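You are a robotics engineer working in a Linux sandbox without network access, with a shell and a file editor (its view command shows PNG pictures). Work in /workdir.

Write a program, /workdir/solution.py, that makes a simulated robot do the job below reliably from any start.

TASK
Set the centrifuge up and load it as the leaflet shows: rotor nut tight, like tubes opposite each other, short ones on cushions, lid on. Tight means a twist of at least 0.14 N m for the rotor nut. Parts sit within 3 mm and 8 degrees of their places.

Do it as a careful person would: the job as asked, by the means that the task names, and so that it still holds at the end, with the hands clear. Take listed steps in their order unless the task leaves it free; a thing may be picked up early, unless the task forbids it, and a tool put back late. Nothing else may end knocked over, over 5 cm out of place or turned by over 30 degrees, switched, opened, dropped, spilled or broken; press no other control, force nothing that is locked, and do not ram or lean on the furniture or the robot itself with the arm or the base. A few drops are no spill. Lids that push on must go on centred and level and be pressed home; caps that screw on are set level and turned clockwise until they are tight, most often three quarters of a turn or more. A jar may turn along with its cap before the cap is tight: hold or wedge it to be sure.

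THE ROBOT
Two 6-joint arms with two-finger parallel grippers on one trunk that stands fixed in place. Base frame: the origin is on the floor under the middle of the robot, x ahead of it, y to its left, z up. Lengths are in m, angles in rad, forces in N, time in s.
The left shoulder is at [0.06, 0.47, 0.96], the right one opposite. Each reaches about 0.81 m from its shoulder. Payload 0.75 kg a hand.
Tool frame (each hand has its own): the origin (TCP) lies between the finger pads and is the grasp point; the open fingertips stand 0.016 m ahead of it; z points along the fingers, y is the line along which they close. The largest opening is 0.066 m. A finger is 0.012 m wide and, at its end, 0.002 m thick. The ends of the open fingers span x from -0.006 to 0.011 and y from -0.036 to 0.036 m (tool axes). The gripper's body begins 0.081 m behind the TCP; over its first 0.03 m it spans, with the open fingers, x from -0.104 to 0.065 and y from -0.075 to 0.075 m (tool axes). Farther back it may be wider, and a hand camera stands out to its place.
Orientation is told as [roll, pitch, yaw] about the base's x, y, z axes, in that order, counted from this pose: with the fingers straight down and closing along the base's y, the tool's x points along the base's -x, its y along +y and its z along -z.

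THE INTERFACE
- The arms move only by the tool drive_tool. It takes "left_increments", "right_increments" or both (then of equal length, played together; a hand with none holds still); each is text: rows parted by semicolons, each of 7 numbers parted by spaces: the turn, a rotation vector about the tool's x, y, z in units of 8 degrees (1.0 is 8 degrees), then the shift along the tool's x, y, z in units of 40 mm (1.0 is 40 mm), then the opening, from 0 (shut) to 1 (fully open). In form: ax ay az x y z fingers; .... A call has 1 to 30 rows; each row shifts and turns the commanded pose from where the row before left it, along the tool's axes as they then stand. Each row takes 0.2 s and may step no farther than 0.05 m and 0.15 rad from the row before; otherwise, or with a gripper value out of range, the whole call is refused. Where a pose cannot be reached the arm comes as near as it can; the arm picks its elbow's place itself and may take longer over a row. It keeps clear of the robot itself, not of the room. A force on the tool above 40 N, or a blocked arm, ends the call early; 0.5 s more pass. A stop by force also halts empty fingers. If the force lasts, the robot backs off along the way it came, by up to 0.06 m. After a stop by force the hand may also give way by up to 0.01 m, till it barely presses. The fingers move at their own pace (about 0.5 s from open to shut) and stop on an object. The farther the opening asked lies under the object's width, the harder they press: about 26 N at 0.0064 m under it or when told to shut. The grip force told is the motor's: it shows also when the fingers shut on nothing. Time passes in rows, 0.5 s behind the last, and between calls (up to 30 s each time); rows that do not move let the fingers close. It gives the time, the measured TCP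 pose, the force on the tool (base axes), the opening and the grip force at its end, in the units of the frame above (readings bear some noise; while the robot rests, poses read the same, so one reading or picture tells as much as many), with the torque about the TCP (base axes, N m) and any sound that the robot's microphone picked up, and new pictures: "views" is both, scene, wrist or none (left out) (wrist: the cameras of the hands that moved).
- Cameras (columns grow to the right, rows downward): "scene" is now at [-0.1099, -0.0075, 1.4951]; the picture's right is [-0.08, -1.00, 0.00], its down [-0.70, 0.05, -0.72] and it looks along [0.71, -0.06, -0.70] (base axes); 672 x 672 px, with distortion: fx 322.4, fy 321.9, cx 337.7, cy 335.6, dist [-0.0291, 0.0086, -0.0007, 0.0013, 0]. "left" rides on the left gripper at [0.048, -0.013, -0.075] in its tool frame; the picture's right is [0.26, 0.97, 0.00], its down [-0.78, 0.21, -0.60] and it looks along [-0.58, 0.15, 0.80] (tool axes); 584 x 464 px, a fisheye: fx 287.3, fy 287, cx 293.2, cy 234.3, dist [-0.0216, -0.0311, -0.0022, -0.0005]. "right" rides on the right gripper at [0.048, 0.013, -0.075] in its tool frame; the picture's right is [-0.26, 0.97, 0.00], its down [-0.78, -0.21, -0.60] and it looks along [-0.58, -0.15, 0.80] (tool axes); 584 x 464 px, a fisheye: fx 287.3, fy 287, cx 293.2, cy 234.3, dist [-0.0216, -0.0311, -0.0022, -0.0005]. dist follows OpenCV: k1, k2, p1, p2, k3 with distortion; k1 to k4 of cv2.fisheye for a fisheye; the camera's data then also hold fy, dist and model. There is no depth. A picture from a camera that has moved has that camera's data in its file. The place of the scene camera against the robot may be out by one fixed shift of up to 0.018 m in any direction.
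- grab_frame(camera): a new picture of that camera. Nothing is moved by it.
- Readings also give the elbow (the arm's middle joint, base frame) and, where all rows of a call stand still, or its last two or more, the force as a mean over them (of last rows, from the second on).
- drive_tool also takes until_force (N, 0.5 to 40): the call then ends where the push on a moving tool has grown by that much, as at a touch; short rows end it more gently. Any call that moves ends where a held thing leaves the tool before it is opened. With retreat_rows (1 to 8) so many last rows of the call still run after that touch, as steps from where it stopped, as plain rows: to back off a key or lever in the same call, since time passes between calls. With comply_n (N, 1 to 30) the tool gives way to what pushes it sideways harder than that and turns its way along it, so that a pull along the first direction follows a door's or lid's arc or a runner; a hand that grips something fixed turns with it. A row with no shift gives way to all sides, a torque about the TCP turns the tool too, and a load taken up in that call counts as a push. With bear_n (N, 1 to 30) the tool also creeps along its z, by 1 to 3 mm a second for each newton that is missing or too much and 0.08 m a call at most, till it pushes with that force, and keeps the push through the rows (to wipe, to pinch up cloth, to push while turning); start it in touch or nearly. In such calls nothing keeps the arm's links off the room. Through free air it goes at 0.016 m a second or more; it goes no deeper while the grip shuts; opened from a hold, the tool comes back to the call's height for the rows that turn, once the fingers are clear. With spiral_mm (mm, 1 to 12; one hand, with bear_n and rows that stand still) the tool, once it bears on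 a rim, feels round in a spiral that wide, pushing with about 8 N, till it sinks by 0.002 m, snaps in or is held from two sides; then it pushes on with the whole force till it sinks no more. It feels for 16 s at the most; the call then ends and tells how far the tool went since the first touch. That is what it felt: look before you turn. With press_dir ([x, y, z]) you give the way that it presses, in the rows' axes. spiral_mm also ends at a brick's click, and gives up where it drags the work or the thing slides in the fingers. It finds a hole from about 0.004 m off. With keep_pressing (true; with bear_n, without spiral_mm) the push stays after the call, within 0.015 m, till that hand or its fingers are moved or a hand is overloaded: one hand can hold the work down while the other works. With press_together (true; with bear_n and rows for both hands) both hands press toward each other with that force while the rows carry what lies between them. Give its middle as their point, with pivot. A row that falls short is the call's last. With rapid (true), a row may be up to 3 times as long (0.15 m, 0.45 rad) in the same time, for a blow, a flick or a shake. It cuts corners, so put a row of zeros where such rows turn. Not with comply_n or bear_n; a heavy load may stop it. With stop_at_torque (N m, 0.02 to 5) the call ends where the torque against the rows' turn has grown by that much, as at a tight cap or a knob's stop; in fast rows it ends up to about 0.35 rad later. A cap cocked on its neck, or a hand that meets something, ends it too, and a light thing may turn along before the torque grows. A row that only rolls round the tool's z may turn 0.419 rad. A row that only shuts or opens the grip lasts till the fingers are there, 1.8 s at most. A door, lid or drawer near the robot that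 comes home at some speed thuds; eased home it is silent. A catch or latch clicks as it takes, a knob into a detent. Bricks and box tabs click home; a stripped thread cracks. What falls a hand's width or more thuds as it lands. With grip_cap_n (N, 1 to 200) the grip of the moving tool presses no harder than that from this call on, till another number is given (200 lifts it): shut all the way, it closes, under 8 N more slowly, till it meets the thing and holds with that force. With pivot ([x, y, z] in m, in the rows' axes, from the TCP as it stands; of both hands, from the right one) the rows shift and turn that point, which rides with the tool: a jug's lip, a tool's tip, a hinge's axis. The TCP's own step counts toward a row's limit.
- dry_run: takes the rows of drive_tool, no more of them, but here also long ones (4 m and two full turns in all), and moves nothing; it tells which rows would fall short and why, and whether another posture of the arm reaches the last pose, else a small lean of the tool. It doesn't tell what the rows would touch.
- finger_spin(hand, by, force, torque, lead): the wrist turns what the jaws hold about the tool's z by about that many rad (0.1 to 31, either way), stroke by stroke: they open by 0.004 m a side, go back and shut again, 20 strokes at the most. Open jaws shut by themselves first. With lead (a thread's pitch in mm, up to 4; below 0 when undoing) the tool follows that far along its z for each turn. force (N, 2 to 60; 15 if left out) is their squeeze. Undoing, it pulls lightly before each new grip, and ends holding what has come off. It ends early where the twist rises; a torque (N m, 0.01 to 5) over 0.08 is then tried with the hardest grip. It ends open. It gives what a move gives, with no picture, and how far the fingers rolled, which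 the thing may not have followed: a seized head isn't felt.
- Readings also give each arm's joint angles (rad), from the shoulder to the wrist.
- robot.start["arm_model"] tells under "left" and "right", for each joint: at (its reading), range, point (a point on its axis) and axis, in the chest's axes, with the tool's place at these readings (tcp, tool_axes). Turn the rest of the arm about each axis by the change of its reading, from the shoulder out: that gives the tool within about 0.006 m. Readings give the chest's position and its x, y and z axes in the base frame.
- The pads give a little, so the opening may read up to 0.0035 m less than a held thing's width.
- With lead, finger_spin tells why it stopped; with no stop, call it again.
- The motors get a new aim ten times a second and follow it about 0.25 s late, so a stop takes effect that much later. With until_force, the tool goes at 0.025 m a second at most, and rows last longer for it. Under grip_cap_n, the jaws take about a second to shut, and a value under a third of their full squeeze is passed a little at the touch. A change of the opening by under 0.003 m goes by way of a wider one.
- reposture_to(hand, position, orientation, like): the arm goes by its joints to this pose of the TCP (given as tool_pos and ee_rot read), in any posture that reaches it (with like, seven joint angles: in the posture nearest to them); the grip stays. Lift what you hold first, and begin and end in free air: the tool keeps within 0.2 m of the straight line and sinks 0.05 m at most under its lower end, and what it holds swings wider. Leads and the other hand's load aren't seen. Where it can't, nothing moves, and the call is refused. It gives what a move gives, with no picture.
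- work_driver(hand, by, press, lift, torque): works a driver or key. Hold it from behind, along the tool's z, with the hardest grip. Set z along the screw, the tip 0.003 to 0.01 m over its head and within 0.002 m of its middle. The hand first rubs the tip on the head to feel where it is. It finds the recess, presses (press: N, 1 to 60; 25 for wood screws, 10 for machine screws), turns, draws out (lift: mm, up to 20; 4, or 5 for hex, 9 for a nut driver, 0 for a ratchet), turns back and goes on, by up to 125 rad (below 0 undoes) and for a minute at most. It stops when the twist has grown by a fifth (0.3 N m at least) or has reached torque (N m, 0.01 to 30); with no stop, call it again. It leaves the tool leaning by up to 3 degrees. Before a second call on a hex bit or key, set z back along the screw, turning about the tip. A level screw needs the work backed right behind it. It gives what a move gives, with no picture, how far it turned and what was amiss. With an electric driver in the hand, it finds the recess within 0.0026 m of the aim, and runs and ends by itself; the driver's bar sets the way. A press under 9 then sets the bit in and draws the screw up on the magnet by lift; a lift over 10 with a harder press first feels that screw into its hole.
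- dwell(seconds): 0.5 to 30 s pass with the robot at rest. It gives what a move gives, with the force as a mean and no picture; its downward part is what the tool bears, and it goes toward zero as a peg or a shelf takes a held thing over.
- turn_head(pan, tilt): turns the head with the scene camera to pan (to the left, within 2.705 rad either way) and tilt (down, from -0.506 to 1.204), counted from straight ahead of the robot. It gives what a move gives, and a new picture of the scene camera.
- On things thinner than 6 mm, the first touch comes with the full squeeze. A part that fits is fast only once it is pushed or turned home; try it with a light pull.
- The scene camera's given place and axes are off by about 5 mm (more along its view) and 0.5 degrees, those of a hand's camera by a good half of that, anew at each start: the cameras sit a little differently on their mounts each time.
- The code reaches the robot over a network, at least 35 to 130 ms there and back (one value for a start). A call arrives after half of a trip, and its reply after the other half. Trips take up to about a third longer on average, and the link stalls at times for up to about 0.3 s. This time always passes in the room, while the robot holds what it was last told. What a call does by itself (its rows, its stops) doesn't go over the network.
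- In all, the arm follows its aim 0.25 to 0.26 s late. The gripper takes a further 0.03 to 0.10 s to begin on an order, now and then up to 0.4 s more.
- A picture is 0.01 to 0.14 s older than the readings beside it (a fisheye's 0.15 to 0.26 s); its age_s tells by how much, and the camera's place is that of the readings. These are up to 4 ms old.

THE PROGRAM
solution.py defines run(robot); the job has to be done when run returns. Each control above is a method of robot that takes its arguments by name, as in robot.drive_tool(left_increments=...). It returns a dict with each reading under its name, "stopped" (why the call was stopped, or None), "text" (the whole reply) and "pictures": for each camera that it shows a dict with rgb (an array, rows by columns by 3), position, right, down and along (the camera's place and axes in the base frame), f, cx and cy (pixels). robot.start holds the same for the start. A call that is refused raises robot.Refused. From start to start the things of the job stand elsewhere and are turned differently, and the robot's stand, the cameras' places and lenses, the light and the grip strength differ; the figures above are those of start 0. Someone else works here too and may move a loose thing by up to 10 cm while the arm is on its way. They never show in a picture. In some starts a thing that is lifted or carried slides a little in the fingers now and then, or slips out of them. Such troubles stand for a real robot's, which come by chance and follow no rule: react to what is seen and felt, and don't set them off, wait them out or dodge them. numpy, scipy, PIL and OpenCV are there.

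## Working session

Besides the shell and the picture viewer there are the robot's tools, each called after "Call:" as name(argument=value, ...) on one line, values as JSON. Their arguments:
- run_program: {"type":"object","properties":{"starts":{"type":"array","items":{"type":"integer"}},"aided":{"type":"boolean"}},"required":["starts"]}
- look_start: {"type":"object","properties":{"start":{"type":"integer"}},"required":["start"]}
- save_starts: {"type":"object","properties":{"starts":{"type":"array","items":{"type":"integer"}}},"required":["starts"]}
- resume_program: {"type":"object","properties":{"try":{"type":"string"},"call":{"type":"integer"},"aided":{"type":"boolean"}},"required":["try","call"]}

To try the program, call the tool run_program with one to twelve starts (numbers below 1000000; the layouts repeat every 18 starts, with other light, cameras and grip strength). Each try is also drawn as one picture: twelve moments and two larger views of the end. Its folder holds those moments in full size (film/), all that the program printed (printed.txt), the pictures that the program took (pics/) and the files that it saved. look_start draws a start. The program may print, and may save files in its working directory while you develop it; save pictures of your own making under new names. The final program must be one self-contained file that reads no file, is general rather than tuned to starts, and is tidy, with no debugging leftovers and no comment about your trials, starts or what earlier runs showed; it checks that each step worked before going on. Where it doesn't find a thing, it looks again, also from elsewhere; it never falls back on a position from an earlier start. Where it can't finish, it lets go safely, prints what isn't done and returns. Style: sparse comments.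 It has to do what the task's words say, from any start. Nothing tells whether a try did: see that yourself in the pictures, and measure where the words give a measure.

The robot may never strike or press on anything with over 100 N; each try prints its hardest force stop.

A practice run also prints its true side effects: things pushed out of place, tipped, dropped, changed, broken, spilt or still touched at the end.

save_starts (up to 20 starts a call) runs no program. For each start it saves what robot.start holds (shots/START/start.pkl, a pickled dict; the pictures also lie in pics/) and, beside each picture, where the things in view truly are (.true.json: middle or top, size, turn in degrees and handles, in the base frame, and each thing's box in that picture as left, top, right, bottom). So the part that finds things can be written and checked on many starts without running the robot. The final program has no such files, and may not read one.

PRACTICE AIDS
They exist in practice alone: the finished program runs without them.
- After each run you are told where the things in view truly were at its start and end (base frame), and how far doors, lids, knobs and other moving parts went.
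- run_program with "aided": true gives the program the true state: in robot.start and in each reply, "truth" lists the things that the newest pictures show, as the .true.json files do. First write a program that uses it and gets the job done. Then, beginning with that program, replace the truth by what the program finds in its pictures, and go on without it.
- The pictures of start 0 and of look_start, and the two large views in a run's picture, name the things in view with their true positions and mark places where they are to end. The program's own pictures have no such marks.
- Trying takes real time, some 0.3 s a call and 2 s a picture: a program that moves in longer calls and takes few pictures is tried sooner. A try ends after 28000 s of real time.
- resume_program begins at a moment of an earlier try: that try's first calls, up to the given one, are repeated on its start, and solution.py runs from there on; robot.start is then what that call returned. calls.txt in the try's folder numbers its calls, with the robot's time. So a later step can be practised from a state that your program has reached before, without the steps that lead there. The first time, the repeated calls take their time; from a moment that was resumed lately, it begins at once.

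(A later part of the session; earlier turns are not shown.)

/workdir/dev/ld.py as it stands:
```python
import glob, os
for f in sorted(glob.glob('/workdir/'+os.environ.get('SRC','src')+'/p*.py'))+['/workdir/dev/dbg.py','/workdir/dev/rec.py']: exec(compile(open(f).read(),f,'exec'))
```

```bash
cd /workdir && for f in runs/03[0-6]_*/log.txt; do awk '/place lid/{p=1} p&&/ held /{l=$0} p&&/after/{n=split(l,a," "); print FILENAME, a[n], "->", $NF; p=0}' $f; done | sed 's/runs.//;s/.log.txt//' | tr -d ']' | awk '{printf "%s:%s>%s  ", $1,$2,$4} END{print ""}' | sed 's/_start/_/g'; echo; awk '$1>=494 && $1<=640' runs/036_start83/log.txt | grep -vE "settle|anchor|    up" | cut -c1-170
```

```text
030_41:2.4>7.98  030_41:2.4>  030_41:-1.6>-1.77  030_43:-1.1>-1.43  030_45:-1.6>-1.86  030_51:-0.9>-1.08  030_52:-1.3>-1.34  031_54:0.3>0.47  031_55:->>  031_56:0.3>0.06  031_57:0.6>-0.28  031_64:0.2>0.18  031_66:1.4>-0.01  031_67:0.5>-0.11  031_68:0.1>-0.44  032_59:0.3>0.09  032_60:->>  032_61:->>  032_63:0.7>0.19  032_65:0.7>0.15  032_69:0.4>-0.39  032_76:1.3>0.07  032_89:0.4>0.35  033_72:->>  033_73:-0.1>-0.03  033_75:3.7>2.98  033_75:1.3>-0.22  033_80:-0.2>-0.26  033_84:1.1>0.08  033_85:2.3>0.09  033_98:->>  034_107:3.5>0.32  034_74:0.6>0.04  034_77:1.4>  034_81:0.1>-0.02  034_82:-0.2>0.29  034_84:0.4>-0.07  034_86:0.4>0.28  034_87:->>  034_88:0.1>-0.36  034_98:3.8>-0.26  036_107:0.7>0.22  036_207:0.3>-0.12  036_208:4.2>4.01  036_208:4.3>3.97  036_208:0.3>-0.15  036_74:0.1>0.28  036_74:0.9>-0.28  036_77:0.3>0.06  036_79:0.3>0.22  036_83:0.5>0.22  036_85:0.4>0.26  

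494 1069   track 0.89 [89, 111] [-0.  -0.6 -0.5  0.7 -0.1  0.4] 28.5
494 1069   after 0.91 [56, 56] [-0.1  0.2 -0.  -0.3 -0.   0.4] [-0.08  0.03  0.44]
494 1069 snapshot 1070
494 1069 options sleeve [ 0.66 -0.05  0.74] [(np.float64(4.0), 'r', 'sleeve', [0.4, 0.1, 0.778])]
496 1073 far sleeve right 0.85 0.96 85 [ -1.6   0.5   0.  662.8 -49.3 740. ] [-1.2 -2.2  1. ]
496 1073   grip 4.2 [  61.8 -107.1  -35.7   57.4    0.    42.5] [ 0.51  1.2   0.71  0.98  0.52 -1.26]
498 1077   near 0.75 73 [ 1.8  3.7 -1.2] [ -0.6   0.1   0.  664.7 -45.6 738.8]
505 1083   shut 0.1 [-0.1  1.   0.3 11.6  0.5  3.3]
505 1083 TROUBLE the fingers missed the sleeve
511 1097 found sleeve 2 [  0.2  -0.5   0.  662.4 -46.9 738.7] [1.24 0.86]
511 1098 options sleeve [ 0.66 -0.05  0.74] [(np.float64(6.8), 'r', 'sleeve', [0.4, 0.1, 0.778]), (np.float64(9.8), 'r', 'sleeve', [0.375, -0.037, 0.841])]
514 1107 far sleeve right 0.94 0.95 85 [ -2.2   0.8  -0.  661.9 -49.8 740. ] [-0.6 -3.   1.3]
514 1107   grip 7.1 [  61.8 -107.1  -35.7   57.4    0.    42.5] [ 0.51  1.19  0.71  0.95  0.53 -1.23]
516 1112   near 0.74 77 [ 1.9  3.5 -1.7] [  0.   -0.3   0.  663.8 -46.3 738.3]
524 1119   shut 22.3 [-0.   0.1 -0.2 -1.2  1.2  0.2]
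525 1122 place sleeve 0.2 [ 1.02  0.77  1.04 -0.45  0.68  1.23]
531 1138   track 0.85 [81, 89] [-0.2 -0.3 -0.3  0.2 -0.3  0.6] 28.0
531 1138   held 0.71 [64, 46, 64] [-1.4  2.2  2.4 -1.2 -0.6 -1.8] to seat [ -5.1   0.3 165.4   6.7  -0.1  84.4]
531 1138    lower [-0.2  3.5] [ 6.7 -0.1 84.4] [2.  2.  1.2] 0
532 1140    lower [-0.1  0.4] [ 2.   0.7 77.4] [-3.4 -7.  -0.2] 0
533 1141    lower [0.4 0.2] [ 2.2 -1.8 74.7] [1.2 0.6 1.2] 1
534 1142    lower [-0.2 -0. ] [-0.6  0.6 69.2] [ 0.3 -1.5  0.6] 0
535 1143    lower [-0.3 -0.2] [ 0.3  0.4 65. ] [1.  1.1 1. ] 0
536 1144    lower [0.1 0.2] [ 1.2 -0.2 60.8] [1.7 1.9 1. ] 0
537 1145    lower [0.2 0.1] [ 0.1  0.  56.2] [2.2 0.7 1.7] 0
538 1150    lower [ 0.4 -0.1] [ 0.7 -0.9 54.3] [1.4 0.9 3.6] 2
539 1153    lower [ 0.4 -0. ] [ 0.6 -1.2 54.3] [-2.3 -7.7  4.9] 5
541 1161    coax sle 0 V1 -3.7 [ 0.1 -1.7  0.2] [1. 0.] [2.2 1.  5. ]
543 1171    coax sle 1 V1 -3.7 [-1.2 -0.1  0.1] [-0.8  0.7] [-1.5 -3.6  2.6]
545 1179    coax sle 2 V1 -3.7 [-0.8 -2.1 -0.4] [ 0.1 -1.2] [2. 0. 4.]
547 1190    coax sle 3 V1 -3.7 [-1.2  0.   0.8] [0.8 1. ] [ 2.2 -0.5  2.2]
549 1201    coax sle 4 V1 -3.7 [-2.6 -0.9 -0.5] [-1.4 -0.2] [1.1 0.8 4.7]
551 1212    coax sle 5 V1 -3.7 [-1.3 -1.5  2.6] [ 1.3 -0.8] [ 0.9 -2.5  2.9]
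554 1220   track 0.79 [73, 73] [-0.4 -0.3  5.  -0.1 -0.   0.5] 27.7
554 1220 blocked 0
555 1224 place sleeve 2.0 [ 1.02  0.76  1.07 -0.45  0.64  1.13]
560 1234   track 0.81 [76, 90] [-0.  -0.5 -0.1  0.  -0.2  0.4] 32.6
560 1234   held 0.70 [58, 45, 58] [ 1.   8.7 -2.2  0.  -0.  -0.5] to seat [ -5.2 -12.  164.3   4.8   8.3  83.1]
560 1234    lower [-8.7  2.5] [ 4.8  8.3 83.1] [0.5 0.7 1.3] 0
561 1236    lower [-0.2  0. ] [ 0.6 -0.9 75.4] [ 3.9  6.1 -1.6] 0
562 1238    lower [0.3 0.1] [ 1.2 -0.6 71. ] [0.6 1.9 1.4] 0
563 1239    lower [0.4 0. ] [ 0.7 -0.4 66.5] [0.8 1.  1.3] 0
564 1240    lower [-0.3 -0.2] [ 0.5  0.4 60.3] [-0.3 -1.7  1.9] 0
565 1242    lower [ 0.3 -0.1] [ 0.6 -1.1 56.4] [0.4 0.7 1.1] 0
566 1245    lower [0.  0.2] [ 1.1 -0.9 54.9] [-2.3 -7.   2.5] 2
567 1250    lower [ 0.4 -0.2] [ 1.1 -2.1 55.1] [0.4 0.2 4.8] 6
569 1260    coax sle 0 V1 -2.9 [ 0.9 -1.  -0.2] [1. 0.] [1.1 0.4 2.9]
571 1269    coax sle 1 V1 -2.9 [-1.7 -0.3  2.3] [-0.8  0.7] [2.3 1.  5.9]
573 1279    coax sle 2 V1 -2.9 [-0.9 -2.6  1.6] [ 0.1 -1.2] [ 1.  -0.4  4. ]
575 1288    coax sle 3 V1 -2.9 [0.8 0.1 1.6] [0.8 1. ] [1.5 0.4 5.4]
577 1295    coax sle 4 V1 -2.9 [-1.2 -1.6 -1.2] [-1.4 -0.2] [1.5 0.3 3.3]
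579 1301    coax sle 5 V1 -2.9 [ 1.7 -1.1 -1.7] [ 1.3 -0.8] [1.  1.4 2.7]
582 1308   track 0.82 [60, 62] [-0.5 -0.7 -0.9 -0.1 -0.2  0.6] 32.5
582 1308 blocked 1
583 1313 place sleeve 0.6 [ 1.11  0.89  0.86 -0.75  0.94  1.54]
589 1323   track 0.85 [72, 97] [-0.2 -0.3  0.4  0.1 -0.3  0.5] 31.6
589 1323   held 0.67 [57, 42, 57] [ 0.  21.4 -0.2  0.4  0.2 -4.1] to seat [-20.3 -20.  147.4  25.1  11.1  85.5]
590 1325 TROUBLE the sleeve could not be held over its place
630 1408 found sleeve 16 [  11.3   89.5  -11.3  309.3 -415.9  749.3] [1.05 0.53]
630 1408 options sleeve [ 0.31 -0.42  0.75] [(np.float64(0.5), 'r', 'sleeve', [0.398, 0.095, 0.778])]
632 1414 far sleeve right 0.43 0.94 103 [  12.2   89.4  -12.2  307.1 -415.2  751.5] [-2.2  0.7  2.2]
632 1414   grip 0.5 [  -0.  -135.    -0.    47.5    0.    55.3] [0.02 0.81 1.62 0.13 1.46 0.22]
634 1418   near 0.46 85 [ 0.1 -0.8 -1.5] [  11.    89.6  -11.   307.3 -416.   750. ]
638 1421   shut 17.3 [ 0.   0.1  0.1  0.5  0.9 -0.1]
639 1423 place sleeve 0.1 [0.89 0.78 1.   0.2  0.71 0.4 ]
```

```bash
cd /workdir && awk '$1>=639 && $1<=1100' runs/036_start83/log.txt | grep -vE "settle|anchor|    up|coax| lower" | cut -c1-170; ls runs/036_start83/show | awk -F_ '$1>=525 && $1<=660' | grep -v anchor | tr '\n' ' '
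```

```text
639 1423 place sleeve 0.1 [0.89 0.78 1.   0.2  0.71 0.4 ]
645 1436   track 0.96 [80, 86] [-0.2 -0.3  0.2 -0.1 -0.2  0.7] 32.1
645 1436   held 0.57 [60, 56, 60] [ 0.   3.7 -0.  -1.9 -0.4  0.5] to seat [   3.5    1.6 -119.7    3.7    0.1   82.6]
668 1507   track 0.82 [70, 67] [-0.1 -1.1 -1.6  0.3  0.2 -0.1] 32.3
668 1507 blocked 0
669 1512 place sleeve 0.2 [ 0.97  0.82  0.9  -0.17  0.82  0.93]
675 1523   track 0.87 [83, 88] [-0.3 -0.3  0.   0.4 -0.5  0.6] 30.7
675 1523   held 0.61 [60, 50, 60] [-0.3  2.9  0.4 -0.  -0.1 -0.5] to seat [   3.     0.6 -135.3    3.6    1.6   80.7]
697 1590   track 0.88 [70, 67] [-0.7 -0.4 -2.   0.  -0.1  0.7] 30.7
697 1590 blocked 1
698 1593 place sleeve 0.2 [ 0.99  0.8   0.93 -0.26  0.79  1.03]
703 1604   track 0.85 [83, 88] [-0.1 -0.3  0.2  0.1 -0.5  0.6] 28.7
703 1605   held 0.50 [59, 47, 59] [-1.2  5.9  1.7 -1.4 -0.4 -1.2] to seat [   7.2    0.6 -135.4    5.9    2.8   86. ]
718 1652   track 0.83 [81, 74] [-0.9 -0.8 -0.6  0.  -0.1  0.4] 28.9
718 1652 blocked 2
719 1657 place sleeve 2.4 [ 1.03  0.79  1.01 -0.46  0.71  1.19]
725 1669   track 0.77 [85, 90] [-0.1 -0.4  0.1  0.2 -0.3  0.4] 28.2
725 1670   held 0.46 [52, 58, 52] [-0.1  7.9  0.  -0.5 -0.   2. ] to seat [   8.6    4.  -134.8    5.9    5.1   79.7]
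740 1713   track 0.77 [78, 70] [-0.4 -0.5 -1.6 -0.2 -0.2  0.5] 28.3
740 1713 blocked 3
741 1719 place sleeve 1.1 [ 1.07  0.76  1.11 -0.75  0.65  1.49]
746 1728   track 0.76 [81, 89] [-0.1 -0.2  0.2  0.  -0.2  0.5] 26.7
746 1728   held 0.47 [52, 55, 52] [ 0.1  5.9 -0.3 -0.   0.2 -0.3] to seat [   6.6    3.3 -135.2    6.4    3.9   80.2]
760 1766   track 0.81 [81, 66] [-0.4 -0.6 -1.6 -0.1 -0.2  0.4] 26.9
760 1766 blocked 4
761 1775 TROUBLE the sleeve would not go in
762 1777 place sleeve 0.4 [-0.15  0.77  1.74  1.84  0.91 -2.51]
767 1800   held 0.68 [53, 53] [-0.   6.3  0.  -0.4 -0.1  0.4] to seat [-2.2  6.4 44.8 -3.3 -3.7 20.8]
775 1811 options sleeve [ 0.62 -0.4   0.74] [(np.float64(0.6), 'r', 'sleeve', [0.403, 0.103, 0.778])]
777 1816 far sleeve right 0.34 0.96 101 [  -0.3   -0.1    0.   625.9 -404.2  740. ] [ 2.  -0.8  0. ]
777 1816 TROUBLE the sleeve is not where it was
779 1821 found sleeve 1 [   1.3    0.3    0.1  625.4 -399.4  740. ] [0.91 0.45]
779 1821 options sleeve [ 0.62 -0.4   0.74] [(np.float64(0.6), 'r', 'sleeve', [0.403, 0.103, 0.778])]
781 1826 far sleeve right 0.40 0.90 101 [   0.6   -2.1   -0.4  626.8 -395.8  740. ] [1.4 3.6 0. ]
781 1826   grip 0.6 [ -54.3 -131.    19.7   43.6    0.    59. ] [ 0.37  0.77  1.42 -0.98  0.8   1.8 ]
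783 1829   near 0.46 83 [ 0.8 -2.  -3.8] [   3.7    2.9   -0.1  627.6 -397.9  736.2]
787 1831   shut 17.2 [ 0.4  0.1  0.3 -1.3 -2.1  0.1]
788 1833 place sleeve 0.5 [ 0.97  0.85  0.83 -0.16  0.9   1.  ]
793 1844   track 0.78 [81, 92] [-0.3 -0.2  0.4 -0.  -0.2  0.7] 25.3
793 1844   held 0.51 [59, 48, 59] [ 1.4 -1.9 -1.4  0.5  0.1 -2.6] to seat [ -2.4   1.4 -90.6   0.1   1.3  82.6]
808 1874   track 0.70 [76, 75] [-0.5 -0.5 -0.8 -0.  -0.2  0.6] 25.7
808 1874 blocked 0
809 1876 place sleeve 1.6 [ 0.95  0.87  0.8  -0.11  0.92  0.98]
814 1883   track 0.78 [83, 91] [-0.2 -0.1  0.2  0.  -0.2  0.7] 24.9
814 1884   held 0.61 [58, 49, 58] [-1.4  4.7  1.4  0.1 -0.6  0.3] to seat [  4.9  -2.3 -90.1   6.7   1.7  81.5]
829 1913   track 0.74 [74, 74] [ 0.3 -0.3  0.   0.   0.3 -0.3] 25.2
829 1913 blocked 1
830 1917 place sleeve 0.4 [ 0.98  0.84  0.86 -0.23  0.86  1.05]
835 1925   track 0.78 [84, 91] [-0.2 -0.3  0.4  0.1 -0.1  0.6] 25.2
835 1926   held 0.57 [57, 48, 57] [-0.5  6.2  0.5 -1.7 -0.2  0.1] to seat [  6.3  -0.4 -90.4   4.5   3.8  82.2]
850 1962   track 0.81 [76, 76] [-0.3 -0.5 -0.7  0.1  0.   0.2] 25.6
850 1963 blocked 2
851 1967 place sleeve 3.0 [ 1.02  0.81  0.96 -0.41  0.76  1.21]
856 1976   track 0.76 [84, 90] [-0.3 -0.3  0.3  0.2 -0.3  0.6] 25.0
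856 1976   held 0.54 [52, 53, 52] [-0.6  8.   0.9 -1.3 -0.3  1.3] to seat [  8.1  -1.3 -90.5   5.9   3.7  80.9]
872 2026   track 0.81 [79, 71] [-0.2 -0.5 -1.2 -0.2 -0.   0.4] 25.3
872 2026 blocked 3
873 2032 place sleeve 5.5 [ 1.07  0.78  1.06 -0.68  0.69  1.47]
878 2043   track 0.85 [84, 88] [-0.1 -0.2  0.3 -0.2 -0.   0.6] 24.1
878 2043   held 0.53 [53, 51, 53] [ 0.3  7.  -0.7  0.1  0.2  0. ] to seat [  7.3   0.9 -90.3   6.    4.3  80.4]
892 2081   track 0.91 [75, 70] [-0.3 -0.6 -0.5 -0.2 -0.   0.4] 24.4
892 2081 blocked 4
893 2087 TROUBLE the sleeve would not go in
894 2088 place sleeve 0.3 [-0.14  0.77  1.73  1.8   0.89 -2.45]
899 2108   held 0.68 [52, 52] [-0.3  2.6  0.9 -0.4 -0.3  0.5] to seat [ 1.3  3.  89.9 -1.6 -1.5 21.7]
907 2117 options sleeve [ 0.62 -0.4   0.74] [(np.float64(0.6), 'r', 'sleeve', [0.404, 0.104, 0.778])]
909 2124 far sleeve right 0.41 0.93 101 [  -1.8    0.7    0.1  626.9 -397.4  740. ] [3. 6. 0.]
909 2124   grip 0.6 [ -54.3 -131.    19.7   43.6    0.    59. ] [ 0.37  0.8   1.35 -0.94  0.87  1.71]
911 2128   near 0.47 83 [ 2.7 -0.1 -3.9] [   3.6    3.4   -0.3  629.6 -397.5  736.1]
915 2132   shut 17.3 [ 0.   0.1 -0.4  0.9 -0.1 -0.3]
916 2135 place sleeve 0.1 [0.92 0.77 1.03 0.03 0.65 0.67]
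921 2146   track 0.88 [78, 90] [-0.2 -0.1  0.2 -0.2 -0.1  0.5] 23.9
921 2146   held 0.51 [66, 57, 66] [-1.3 -5.4  1.2  2.2 -0.3 -2.5] to seat [ -6.3  -3.1 -74.9   0.4  -5.1  82.2]
943 2213   track 0.78 [73, 76] [-0.1 -0.3  2.3  0.2 -0.1  0.4] 24.1
943 2213 blocked 0
944 2216 place sleeve 1.2 [0.9  0.85 0.83 0.12 0.87 0.54]
949 2226   track 0.80 [82, 91] [-0.1 -0.1  0.  -0.1 -0.3  0.5] 26.4
949 2227   held 0.64 [58, 50, 58] [ 0.2 13.  -0.4 -2.2 -0.4  0.4] to seat [ 13.5   2.3 -75.    6.8   9.6  85.5]
950 2231 place sleeve 0.3 [ 1.01  0.82  0.92 -0.35  0.79  1.13]
955 2242   track 0.77 [84, 91] [-0.2 -0.1 -0.  -0.2 -0.2  0.7] 26.4
955 2242   held 0.57 [60, 47, 60] [-0.7  0.9  0.8 -0.3 -0.5  0.3] to seat [  0.6  -1.5 -89.6   1.8  -0.9  80.3]
970 2283   track 0.78 [74, 73] [-0.8 -0.5  0.3 -0.  -0.2  0.6] 26.4
970 2283 blocked 1
971 2289 place sleeve 0.3 [ 1.01  0.82  0.93 -0.38  0.8   1.15]
976 2298   track 0.81 [83, 92] [-0.2 -0.3  0.8  0.1 -0.2  0.6] 26.7
976 2298   held 0.51 [52, 47, 52] [-0.1  9.7  0.  -1.3  0.   1.3] to seat [ 10.2  -0.7 -90.6   7.3   5.1  80.8]
992 2351   track 0.75 [74, 70] [-0.5 -0.5 -0.6 -0.  -0.2  0.5] 27.5
992 2352 blocked 2
993 2358 place sleeve 0.6 [ 1.06  0.78  1.07 -0.69  0.67  1.44]
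998 2368   track 0.82 [72, 88] [-0.2 -0.2  0.2  0.2 -0.3  0.5] 26.9
998 2368   held 0.52 [53, 45, 53] [-0.   6.7 -0.   0.6  0.3 -0.5] to seat [  6.7  -0.2 -90.2   5.8   3.6  81. ]
1013 2413   track 0.81 [73, 65] [-0.4 -0.6 -1.3 -0.4 -0.   0.5] 27.0
1013 2413 blocked 3
1014 2420 place sleeve 2.3 [ 1.14  0.98  0.68 -0.8   1.1   1.59]
1020 2434   track 0.92 [62, 100] [-0.2 -0.2  0.8  0.1 -0.2  0.6] 25.7
1020 2434   held 0.54 [54, 46, 54] [ 0.1  7.8 -0.6  1.  -0.1  0.6] to seat [   8.4   -1.4 -106.1    8.4    2.7   80.5]
1035 2474   track 0.95 [62, 67] [-0.5 -0.3 -1.2 -0.  -0.1  0.5] 26.5
1035 2474 blocked 4
1036 2478 TROUBLE the sleeve would not go in
1062 2543 found sleeve 9 [  11.1   89.5  -11.1  311.1 -411.3  749.7] [0.99 0.9 ]
1062 2543 options sleeve [ 0.31 -0.41  0.75] [(np.float64(0.5), 'r', 'sleeve', [0.403, 0.103, 0.778])]
1064 2547 far sleeve right 0.80 0.98 103 [  11.3   89.5  -11.3  312.  -411.4  750.9] [ 0.9 -0.1  1.2]
1064 2547   grip 0.5 [   0.  -135.     0.    47.5    0.    55.3] [0.04 0.83 1.59 0.13 1.47 0.22]
1066 2552   near 0.87 85 [-0.5 -0.3 -3. ] [  11.    88.8  -11.1  311.4 -411.7  747.9]
1070 2556   shut 22.5 [-0.2 -0.4  0.2 -0.8 -0.  -0.4]
1071 2560 place sleeve 0.4 [0.91 0.78 1.   0.09 0.7  0.59]
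1077 2578   track 0.88 [83, 105] [-0.1 -0.1  0.1 -0.2 -0.2  0.6] 25.3
1077 2579   held 0.77 [67, 51, 67] [-0.2 -3.1  0.2  2.3 -0.2 -2.2] to seat [  -3.4   -2.9 -119.7    1.3   -2.1   81.9]
1089 2609 turn back 25.4
1096 2642   track 0.88 [73, 77] [-0.3 -0.2 -0.1 -0.1 -0.   0.8] 30.0
1096 2642   after 0.92 [56, 56] [ 0.2 -0.1 -0.   0.1  0.7  0.4] [-0.04  0.51  0.41]
1096 2642 snapshot 2643
1096 2642 snapshot 2643
1096 2643 pairs [[1.19 3.14 3.84 1.85 1.02 1.06]
1096 2644 options cushion [0.28 0.26 0.74] [(np.float64(1.2), 'l', 'cushion', [0.538, 0.096, 0.78])]
1098 2650 far cushion left 1.00 0.86 36 [ -1.8   1.7   0.1 281.3 256.  744. ] [-0.7  0.9 -0. ]
1098 2650   grip 1.2 [-170.8  -45.8   14.9    6.7   -0.    28.2] [ 0.66  0.37  2.2   0.29  0.64 -2.24]
1100 2655   near 1.00 36 [ 0.7 -0.4 -2.7] [ -1.1   1.4   0.  282.  255.6 741.4]
0531_126_held.jpg 0531_127_held.jpg 0531_128_held.jpg 0560_133_held.jpg 0560_134_held.jpg 0560_135_held.jpg 0589_140_held.jpg 0589_141_held.jpg 0589_142_held.jpg 0632_143_far.jpg 0634_144_near.jpg 0645_147_held.jpg 0645_148_held.jpg 0645_149_held.jpg 
```

```bash
cd /workdir && python3 - <<'E'
import cv2,glob,numpy as np
d='runs/036_start83/show/'
fs=[f for p in ('0531*held','0560*held','0632*far','0634*near','0645*held','0777*far','0783*near','1064*far','1066*near') for f in sorted(glob.glob(d+p+'*'))]
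fs=[fs[i] for i in (0,1,3,4,6,7,8,9,11,12,13,14)]
ims=[cv2.resize(cv2.imread(f),(340,340)) for f in fs]
cv2.imwrite('v/a.png',np.vstack([np.hstack(ims[i:i+4]) for i in range(0,12,4)]))
E
for f in runs/03[0-6]_*/log.txt; do awk '/ far /{k=$4} /shut/&&k=="sleeve"{printf "%s ",$4}' $f; done | tr ' ' '\n' | sort -n | awk '{c[int($1)]++} END{for(k in c) print k, c[k]}' | sort -n | tr '\n' ';'; cat src/p2_vision.py | sed -n 150,276p
```

```text
0 4;17 3;19 1;21 91;22 232;23 1;        if hue is None:
            grey, width = cv2.max(cv2.max(self.rgb[..., 0], self.rgb[..., 1]), self.rgb[..., 2]), 31 if self.fisheye else 7
            around = cv2.morphologyEx(cv2.resize(grey, None, fx=0.25, fy=0.25), cv2.MORPH_CLOSE, np.ones((width, width)))
            grey = grey / np.clip(cv2.resize(around, tuple(self.size)), 1, self.exposure)
            found = (grey < shade) & (strength < 0.3) & (self.blind == 0)
            labels = cv2.connectedComponents(found.astype(np.uint8))[1]
            return (np.bincount(labels[found & (grey < 0.82 * shade)], minlength=labels.max() + 1) > 1)[labels]
        return (np.cos(angle - hue * DEG) > np.cos(22 * DEG)) & (strength > (0.42 if hue > 90 else 0.27)) & (self.blind == 0)

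    def blobs(self, hue):
        if hue not in self.patches:
            masks = [self.mask(hue, shade) for shade in SHADES] if hue is None else [self.mask(hue)]
            contours = [c for mask in masks for c in cv2.findContours(mask.astype(np.uint8), cv2.RETR_LIST, cv2.CHAIN_APPROX_SIMPLE)[0]]
            self.patches[hue] = [Blob((c + [[0.4, 0], [-0.4, 0], [0, 0.4], [0, -0.4]]).reshape(-1, 2))
                                 for c in contours if cv2.contourArea(c, True) < -5]
        return self.patches[hue]

    def within(self, blob, hue):
        """The blobs whose middles lie in a blob."""
        return {b for b in self.blobs(hue) if norm(np.linalg.solve(blob.axes, b.middle - blob.middle)) < 1}

    def normals(self, E):
        uv = self.project(E[:, :3])
        t = unit(self.project(E[:, :3] + 1e-4 * E[:, 3:6]) - uv)
        return uv, np.column_stack([-t[:, 1], t[:, 0]])

    def outline(self, shape, T):
        E = placed(T, shape(carry(inv(T), pos(self.T))))
        return E[self.at(self.blind, self.project(E[:, :3])) == 0]

    def without(self, hulls):
        """The same picture, blind where some things stand in the way."""
        view = copy.copy(self)
        view.blind, view.slopes, view.patches = self.paint(self.blind.copy(), hulls, 2), None, {}
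        return view

    def snap(self, uv, normal, colour, span):
        """The offset along each normal to the nearest strong edge of the right kind, and whether there is one."""
        s = np.arange(-span - 2.5, span + 2.51, 0.5)
        where = (uv[:, None] + s[:, None] * normal[:, None]).astype(np.float32)
        rgb = cv2.remap(self.rgb, where, None, cv2.INTER_CUBIC, borderMode=cv2.BORDER_REPLICATE)
        log = np.log(np.maximum(rgb, 0) + 14)
        fall, s, i = log[:, :-2] - log[:, 2:], s[1:-1], np.arange(len(uv))
        fall = np.where(colour.any(1)[:, None], (fall * colour[:, None]).sum(2), abs(fall).mean(2))
        peak, inner = np.zeros_like(fall), fall[:, 3:-3]
        peak[:, 3:-3] = inner * ((inner >= fall[:, 4:-2]) & (inner >= fall[:, 2:-4]))
        j = np.clip((np.minimum(peak, 0.2) * np.exp(-0.75 * (s / span) ** 2)).argmax(1), 3, len(s) - 4)
        strong, steep = peak[i, j] > 0.03, norm(rgb[:, 2:] - rgb[:, :-2])
        j += np.stack([steep[i, j + k] for k in range(-2, 3)]).argmax(0) - 2
        a, b, c = steep[i, j - 1], steep[i, j], steep[i, j + 1]
        offset = s[j] + 0.5 * np.clip(0.5 * (a - c) / np.minimum(a - 2 * b + c, -1e-6), -1, 1)
        return offset, strong & (self.at(self.blind, uv + offset[:, None] * normal) == 0)

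    def agreement(self, E, motions, by_length):
        """How well an outline lies on blurred edges of the picture after each of many rigid motions.

        By length, each pixel of the outline gains on an edge and loses off one."""
        if self.slopes is None:
            log = cv2.GaussianBlur(np.log(self.rgb + 14), (0, 0), 2.0 if self.fisheye else 1.2)
            self.slopes = np.stack(np.gradient(log, axis=(1, 0)), 2) * (self.blind == 0)[..., None, None]
        points = carry(motions, E[:, :3])
        uv = self.project(points)
        run = self.project(points + 1e-4 * (carry(motions, E[:, 3:6]) - pos(motions)[:, None])) - uv
        slope, t = self.at(self.slopes, uv), unit(run)
        fall = slope[..., 0, :] * t[..., 1:] - slope[..., 1, :] * t[..., :1]
        fall = np.where(E[:, 6:].any(1), (fall * E[:, 6:]).sum(-1), abs(fall).mean(-1) * (1 if by_length else 0.6))
        if by_length:
            return ((0.08 * np.tanh(fall / 0.08) - 0.02) * norm(run) / 0.3).sum(1)
        return np.clip(fall, -0.04, 0.06).sum(1)


def grid(*ranges):
    """All twists made of the given values for the three turns and three shifts."""
    v = np.array(list(itertools.product(*map(np.atleast_1d, ranges))), float)
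    T = move(v[:, 3:])
    T[:, :3, :3] = Rotation.from_rotvec(v[:, :3]).as_matrix()
    return T


def steps(reach, step):
    return np.arange(-round(reach / step), round(reach / step) + 1) * step


def search(views, shape, T, twists, about=None, sigma=None):
    """The best of many poses round a given one; with sigma, far ones must earn their distance."""
    about = T if about is None else about
    if not views:
        return T
    motions = about @ twists @ inv(about)
    outlines = [view.outline(shape, T) for view in views]
    stride = 1 + sum(map(len, outlines)) // 130 if len(motions) > 2000 and sigma is None else 1
    score = np.concatenate([sum(view.agreement(E[::stride], motions[i:i + 1000], sigma is not None) for view, E in zip(views, outlines))
                            for i in range(0, len(motions), 1000)])
    if sigma is not None:
        score -= 0.07 * ((untwist(twists) / sigma) ** 2).sum(1)
    return motions[score.argmax()] @ T


def fit(views, shape, T, sigma, about=None, spans=(6, 4, 3, 2, 2), prior=None):
    """Moves a shape onto the edges in the pictures. Returns its pose and the share of its outline that was matched."""
    prior = T if prior is None else prior
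    about = prior if about is None else about
    sigma, rest = np.maximum(sigma, 1e-6), inv(about) @ prior
    x, matched = untwist(inv(about) @ T @ inv(rest)), 0.0
    for span in spans:
        T = about @ twist(x) @ rest
        nudges = np.array([about @ twist(x + d) @ rest @ inv(T) for d in 1e-5 * np.eye(6)])
        J, r, visible = [np.zeros((0, 6))], [np.zeros(0)], 0
        for view in views:
            E = view.outline(shape, T)
            if len(E):
                uv, normal = view.normals(E)
                offset, found = view.snap(uv, normal, E[:, 6:], span)
                J.append(((view.project(carry(nudges, E[:, :3])) - uv) * normal).sum(2).T[found] / 1e-5)
                r.append(offset[found])
                visible += len(E)
        J, r, d = np.vstack(J), np.concatenate(r), np.zeros(6)
        for k in range(6):
            w = 4 / (1 + ((J @ d - r) / max(0.7, span / (1 + k / 2))) ** 2) ** 2
            d = np.linalg.solve(J.T @ (J * w[:, None]) + np.diag(sigma ** -2), J.T @ (w * r) - x / sigma ** 2)
        x = x + d
        matched = (abs(J @ d - r) < 1).sum() / max(visible, 15)
    return about @ twist(x) @ rest, matched


def spread(turns, shifts):
    return np.concatenate([np.broadcast_to(turns, 3) * DEG, np.broadcast_to(shifts, 3) * MM])
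```

View /workdir/v/a.png

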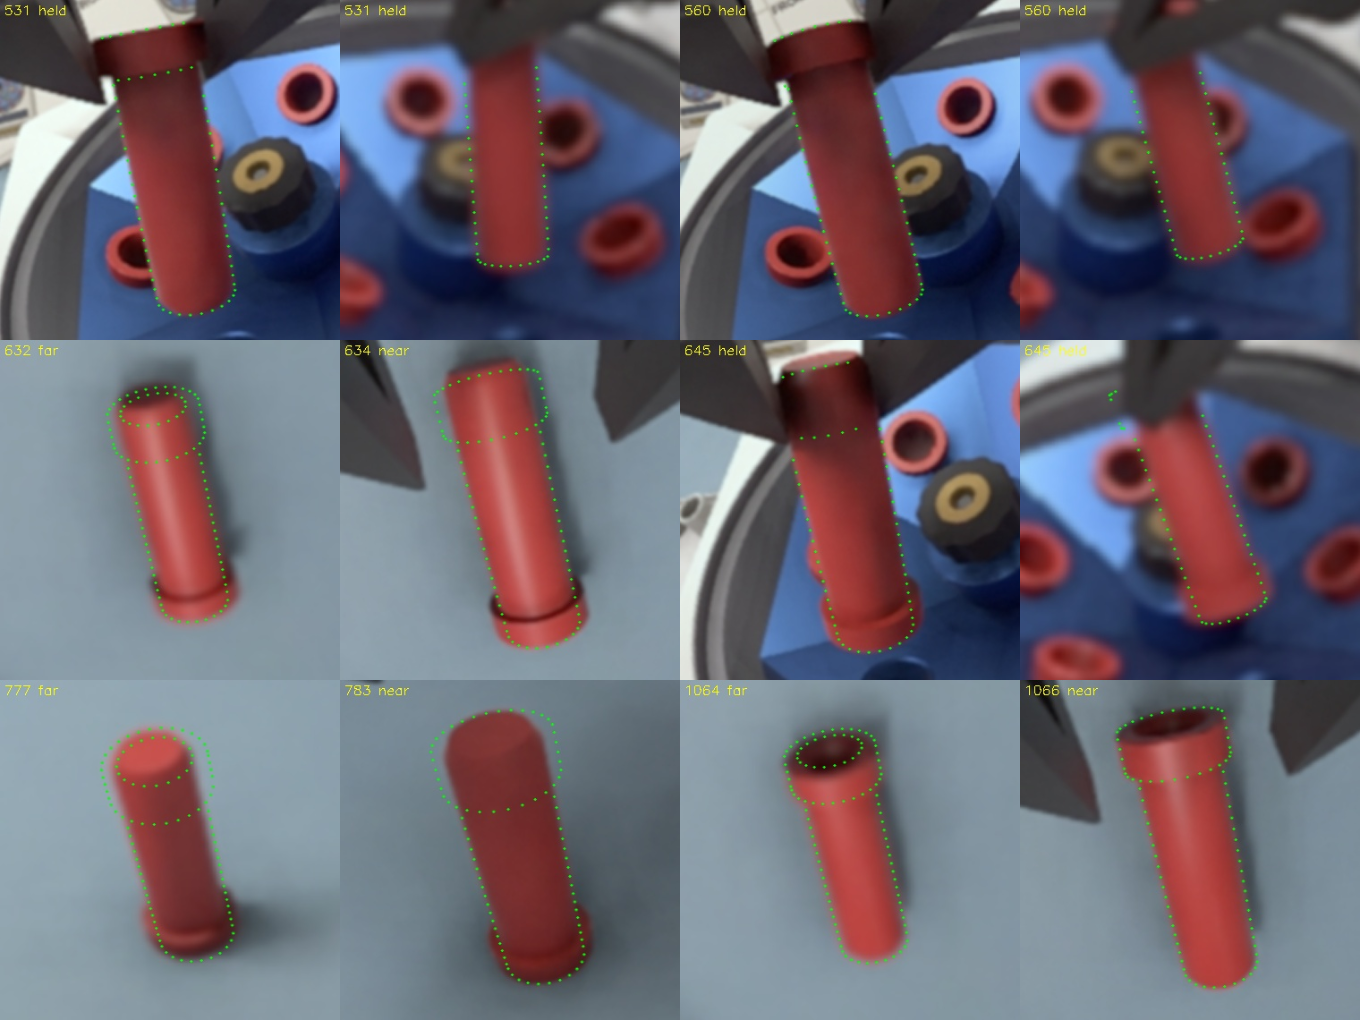

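```bash
cd /workdir && for f in runs/03[0-6]_*/log.txt; do awk '/ far /{k=$4; if($5=="nut")k="nut"} / shut /{print k, int($4)}' $f; done | sort | uniq -c | sort -k2,2 -k3,3n | awk '{printf "%s%s:%s ", ($2!=p? "\n" $2 " ":""), $3, $1; p=$2}'; echo; python3 - <<'E'
import glob,re
import numpy as np
from scipy.spatial.transform import Rotation
for f in sorted(glob.glob('/workdir/runs/0[23]*/log.txt')):
    for l in open(f):
        m=re.match(r'\s*(\d+)\s+\d+ (found|far) (.*?) (\d+|left|right).*?\[([^\]]*)\](.*)',l)
        if m:
            v=np.array(m[5].split(),float)
            if len(v)==6 and Rotation.from_rotvec(v[:3],degrees=True).as_matrix()[2,2]<0.7: print(f.split('/')[-2],l.strip()[:130])
E
cat dev/rp.py | head -30
```

```text
:38 
cushion 0:3 11:93 12:19 
damper 33:6 34:56 35:6 
green 14:83 15:16 
lid 29:3 30:41 31:12 
nut 26:42 27:16 
purple 14:74 15:20 
rotor 34:53 35:1 
sleeve 0:4 17:3 19:1 21:91 22:232 23:1 
yellow 14:72 15:21 
029_start20 1568 5485 far yellow tube right 0.73 0.80 64 [  41.2   85.1  -39.8  660.7 -362.3  750.3] [-1.9  0.8  5.4]
029_start24 612 1836 far sleeve left 0.83 0.98 86 [-36.4  75.7  42.  498.8 360.4 748. ] [-1.5  0.8 -5.6]
029_start24 624 1878 far sleeve left 0.85 0.97 86 [-36.2  77.1  41.  499.  358.9 746.7] [-0.7 -3.  -4.2]
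029_start24 682 2092 far sleeve left 0.45 0.56 92 [-115.6   47.9   88.8  434.3   25.8  847.9] [-1.9  5.3  5.1]
029_start24 695 2146 far sleeve right 0.36 0.56 104 [-109.9   29.1  111.2  443.9   20.7  839. ] [ 9.4  9.7 -0.2]
029_start24 697 2152 far sleeve right 0.57 0.77 86 [-107.8   46.8   92.7  437.    13.6  842.8] [-6.9 -7.1  3.9]
029_start24 773 2413 far sleeve right 0.71 0.00 84 [ 13.2  77.5 -15.  399.2  51.7 831.7] [ 0.4  0.3 -0.4]
029_start24 775 2424 far sleeve right 0.58 0.00 84 [ 12.9  75.6 -15.2 399.   51.4 830.1] [-0.2 -0.3 -1.6]
029_start24 777 2434 far sleeve right 0.68 0.00 104 [ 13.3  77.1 -15.2 399.4  51.5 831.8] [0.4 0.1 1.7]
029_start24 779 2469 far sleeve right 0.66 0.00 88 [ 13.   75.7 -15.2 399.5  52.3 832. ] [0.1 0.8 0.2]
029_start24 969 3300 far cushion left 0.97 0.87 36 [-76.7  61.5  79.8 357.3 352.2 748.6] [-3.1  1.  -0.9]
029_start25 1588 5468 far yellow tube right 0.84 0.86 86 [  48.    80.1  -48.2  485.1 -450.5  743.5] [-1.   2.7 -0.8]
029_start25 1795 6436 far yellow tube right 0.73 0.86 86 [   0.4   87.6   -0.4  410.9 -393.7  744.5] [-0.6 -1.1 -4.8]
029_start25 1930 7041 far yellow tube right 0.78 0.69 86 [ -61.6   64.3   71.   519.8 -486.5  738.7] [-0.6 -5.9 -4.3]
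029_start25 2049 7541 far yellow tube right 0.88 0.84 88 [ -26.    84.2   27.4  506.7 -510.   745.6] [-1.3 -1.3  5.1]
030_start36 914 2723 far cushion right 0.50 0.00 36 [ 124.8    2.4 -127.4  459.6   42.2  835. ] [-8.3 -0.5  0.5]
030_start36 916 2729 far cushion right 0.44 0.00 36 [-123.4    0.5  130.5  459.9   43.   834.9] [ 0.3  0.8 -0.1]
030_start36 918 2736 far cushion right 0.33 0.00 36 [ 114.1   14.  -124.6  443.2   42.   834.4] [-16.7  -1.1  -0.4]
030_start36 924 2764 far cushion right 0.31 0.00 36 [ 10.2  86.3 -10.7 459.7  43.1 834.3] [-1.6  0.2 -0.2]
030_start36 933 2798 far cushion left 0.39 0.00 36 [-18.5  94.3  16.7 370.4   5.  836.3] [ 2.5 13.8  0.8]
030_start36 977 2926 far cushion left 0.53 0.00 10 [-69.9  71.3  67.4 447.2 -54.4 832.8] [-2.7  0.1  0.3]
030_start50 537 1752 far cushion left 1.00 0.97 36 [ -2.7  94.9   2.6 593.5 313.3 746.9] [ 7.7 -3.2  0.6]
031_start68 556 1733 far cushion left 1.00 0.97 36 [ 111.6    5.1 -140.   606.1  319.7  742. ] [ 1.1  1.6 -0.6]
033_start74 59  255 found cushion 21 [-100.9   41.8  100.9  455.2  259.7  752.1] [0.92 0.5 ]
033_start80 57  273 found cushion 21 [-93.4  49.8  93.4 588.2 272.8 750.9] [0.72 0.43]
033_start80 657 1907 found cushion 9 [-76.1  64.6  76.1 575.2 319.9 754.4] [0.5  0.32]
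033_start80 659 1929 far cushion left 0.47 0.15 36 [-18.   88.7  18.  560.5 309.2 750.5] [-14.7 -10.7  -3.9]
033_start80 764 2305 found cushion 1 [-78.6  62.7  78.6 576.9 550.2 746.5] [0.63 1.  ]
033_start80 766 2315 far cushion left 1.00 0.99 36 [-77.9  63.2  77.9 576.8 551.6 746.5] [-0.1  1.5 -0. ]
033_start84 58  253 found cushion 21 [-23.2  87.8  23.2 512.6 160.1 751. ] [2.19 0.65]
033_start84 525 1561 far cushion left 0.81 0.79 36 [ 119.7   14.9 -119.7  531.4  166.7  750.5] [ 4.5  7.3 -0. ]
033_start84 527 1566 far cushion left 0.56 0.04 36 [ 111.3   28.3 -111.3  527.4  171.9  750.5] [-4.   5.2  0. ]
033_start84 533 1580 found cushion 1 [-35.4  84.9  35.4 512.6 161.  750.5] [0.51 0.58]
033_start84 535 1600 far cushion left 0.58 0.33 36 [-105.5   36.2  105.5  526.5  155.3  750.5] [  0.1 -19.7  -0. ]
033_start98 663 1943 found cushion 1 [-97.2  45.8  97.2 592.3 582.3 746.5] [0.65 1.  ]
033_start98 665 1953 far cushion left 1.00 0.99 36 [-97.7  45.3  97.7 592.3 582.9 746.5] [ 0.1  0.6 -0. ]
034_start107 109  378 found sleeve 1 [  65.8   71.4  -65.8  530.1 -434.3  751.5] [0.62 0.92]
034_start107 558 1597 far sleeve right 0.86 0.99 78 [  66.1   71.3  -66.1  529.9 -434.4  751.5] [-0.1 -0.1 -0. ]
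034_start107 709 2069 found sleeve 10 [ 101.1   41.4 -101.1  377.4 -400.2  748.4] [0.74 0.82]
034_start107 712 2081 far sleeve right 0.82 1.00 87 [ 101.3   41.3 -101.3  376.5 -401.   751.5] [-0.9 -0.7  3.1]
034_start82 504 1538 found cushion 1 [-19.8  88.4  19.8 470.2 179.  750.5] [0.69 0.97]
034_start82 506 1546 far cushion left 1.00 0.99 36 [-19.2  88.5  19.2 470.1 179.4 750.5] [-0.1  0.4 -0. ]
034_start86 57  263 found cushion 21 [ -3.7  89.9   3.7 584.8 317.5 747.3] [3.18 0.96]
034_start86 502 1651 far cushion left 1.00 0.99 36 [ 124.6    5.6 -124.6  605.3  319.9  746.5] [ 0.1  0.7 -0. ]
034_start98 504 1450 found cushion 1 [ -69.2   69.4   69.2  233.2 -351.1  746.5] [0.52 0.58]
034_start98 506 1460 far cushion right 0.44 0.00 36 [  68.2   70.   -68.2  232.4 -322.8  746.5] [-0.9  8.6 -0. ]
036_start83 630 1408 found sleeve 16 [  11.3   89.5  -11.3  309.3 -415.9  749.3] [1.05 0.53]
036_start83 632 1414 far sleeve right 0.43 0.94 103 [  12.2   89.4  -12.2  307.1 -415.2  751.5] [-2.2  0.7  2.2]
036_start83 1062 2543 found sleeve 9 [  11.1   89.5  -11.1  311.1 -411.3  749.7] [0.99 0.9 ]
036_start83 1064 2547 far sleeve right 0.80 0.98 103 [  11.3   89.5  -11.3  312.  -411.4  750.9] [ 0.9 -0.1  1.2]
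exec(open('/workdir/dev/ld.py').read())
def replay(run,snap):
    r=Replayer('/workdir/runs/'+run,snap); LOG['robot']=r; job=thaw('/workdir/runs/%s/snap/%04d.pkl'%(run,snap),r); return job
show=lambda *a:0
snapshot=lambda *a:0
```

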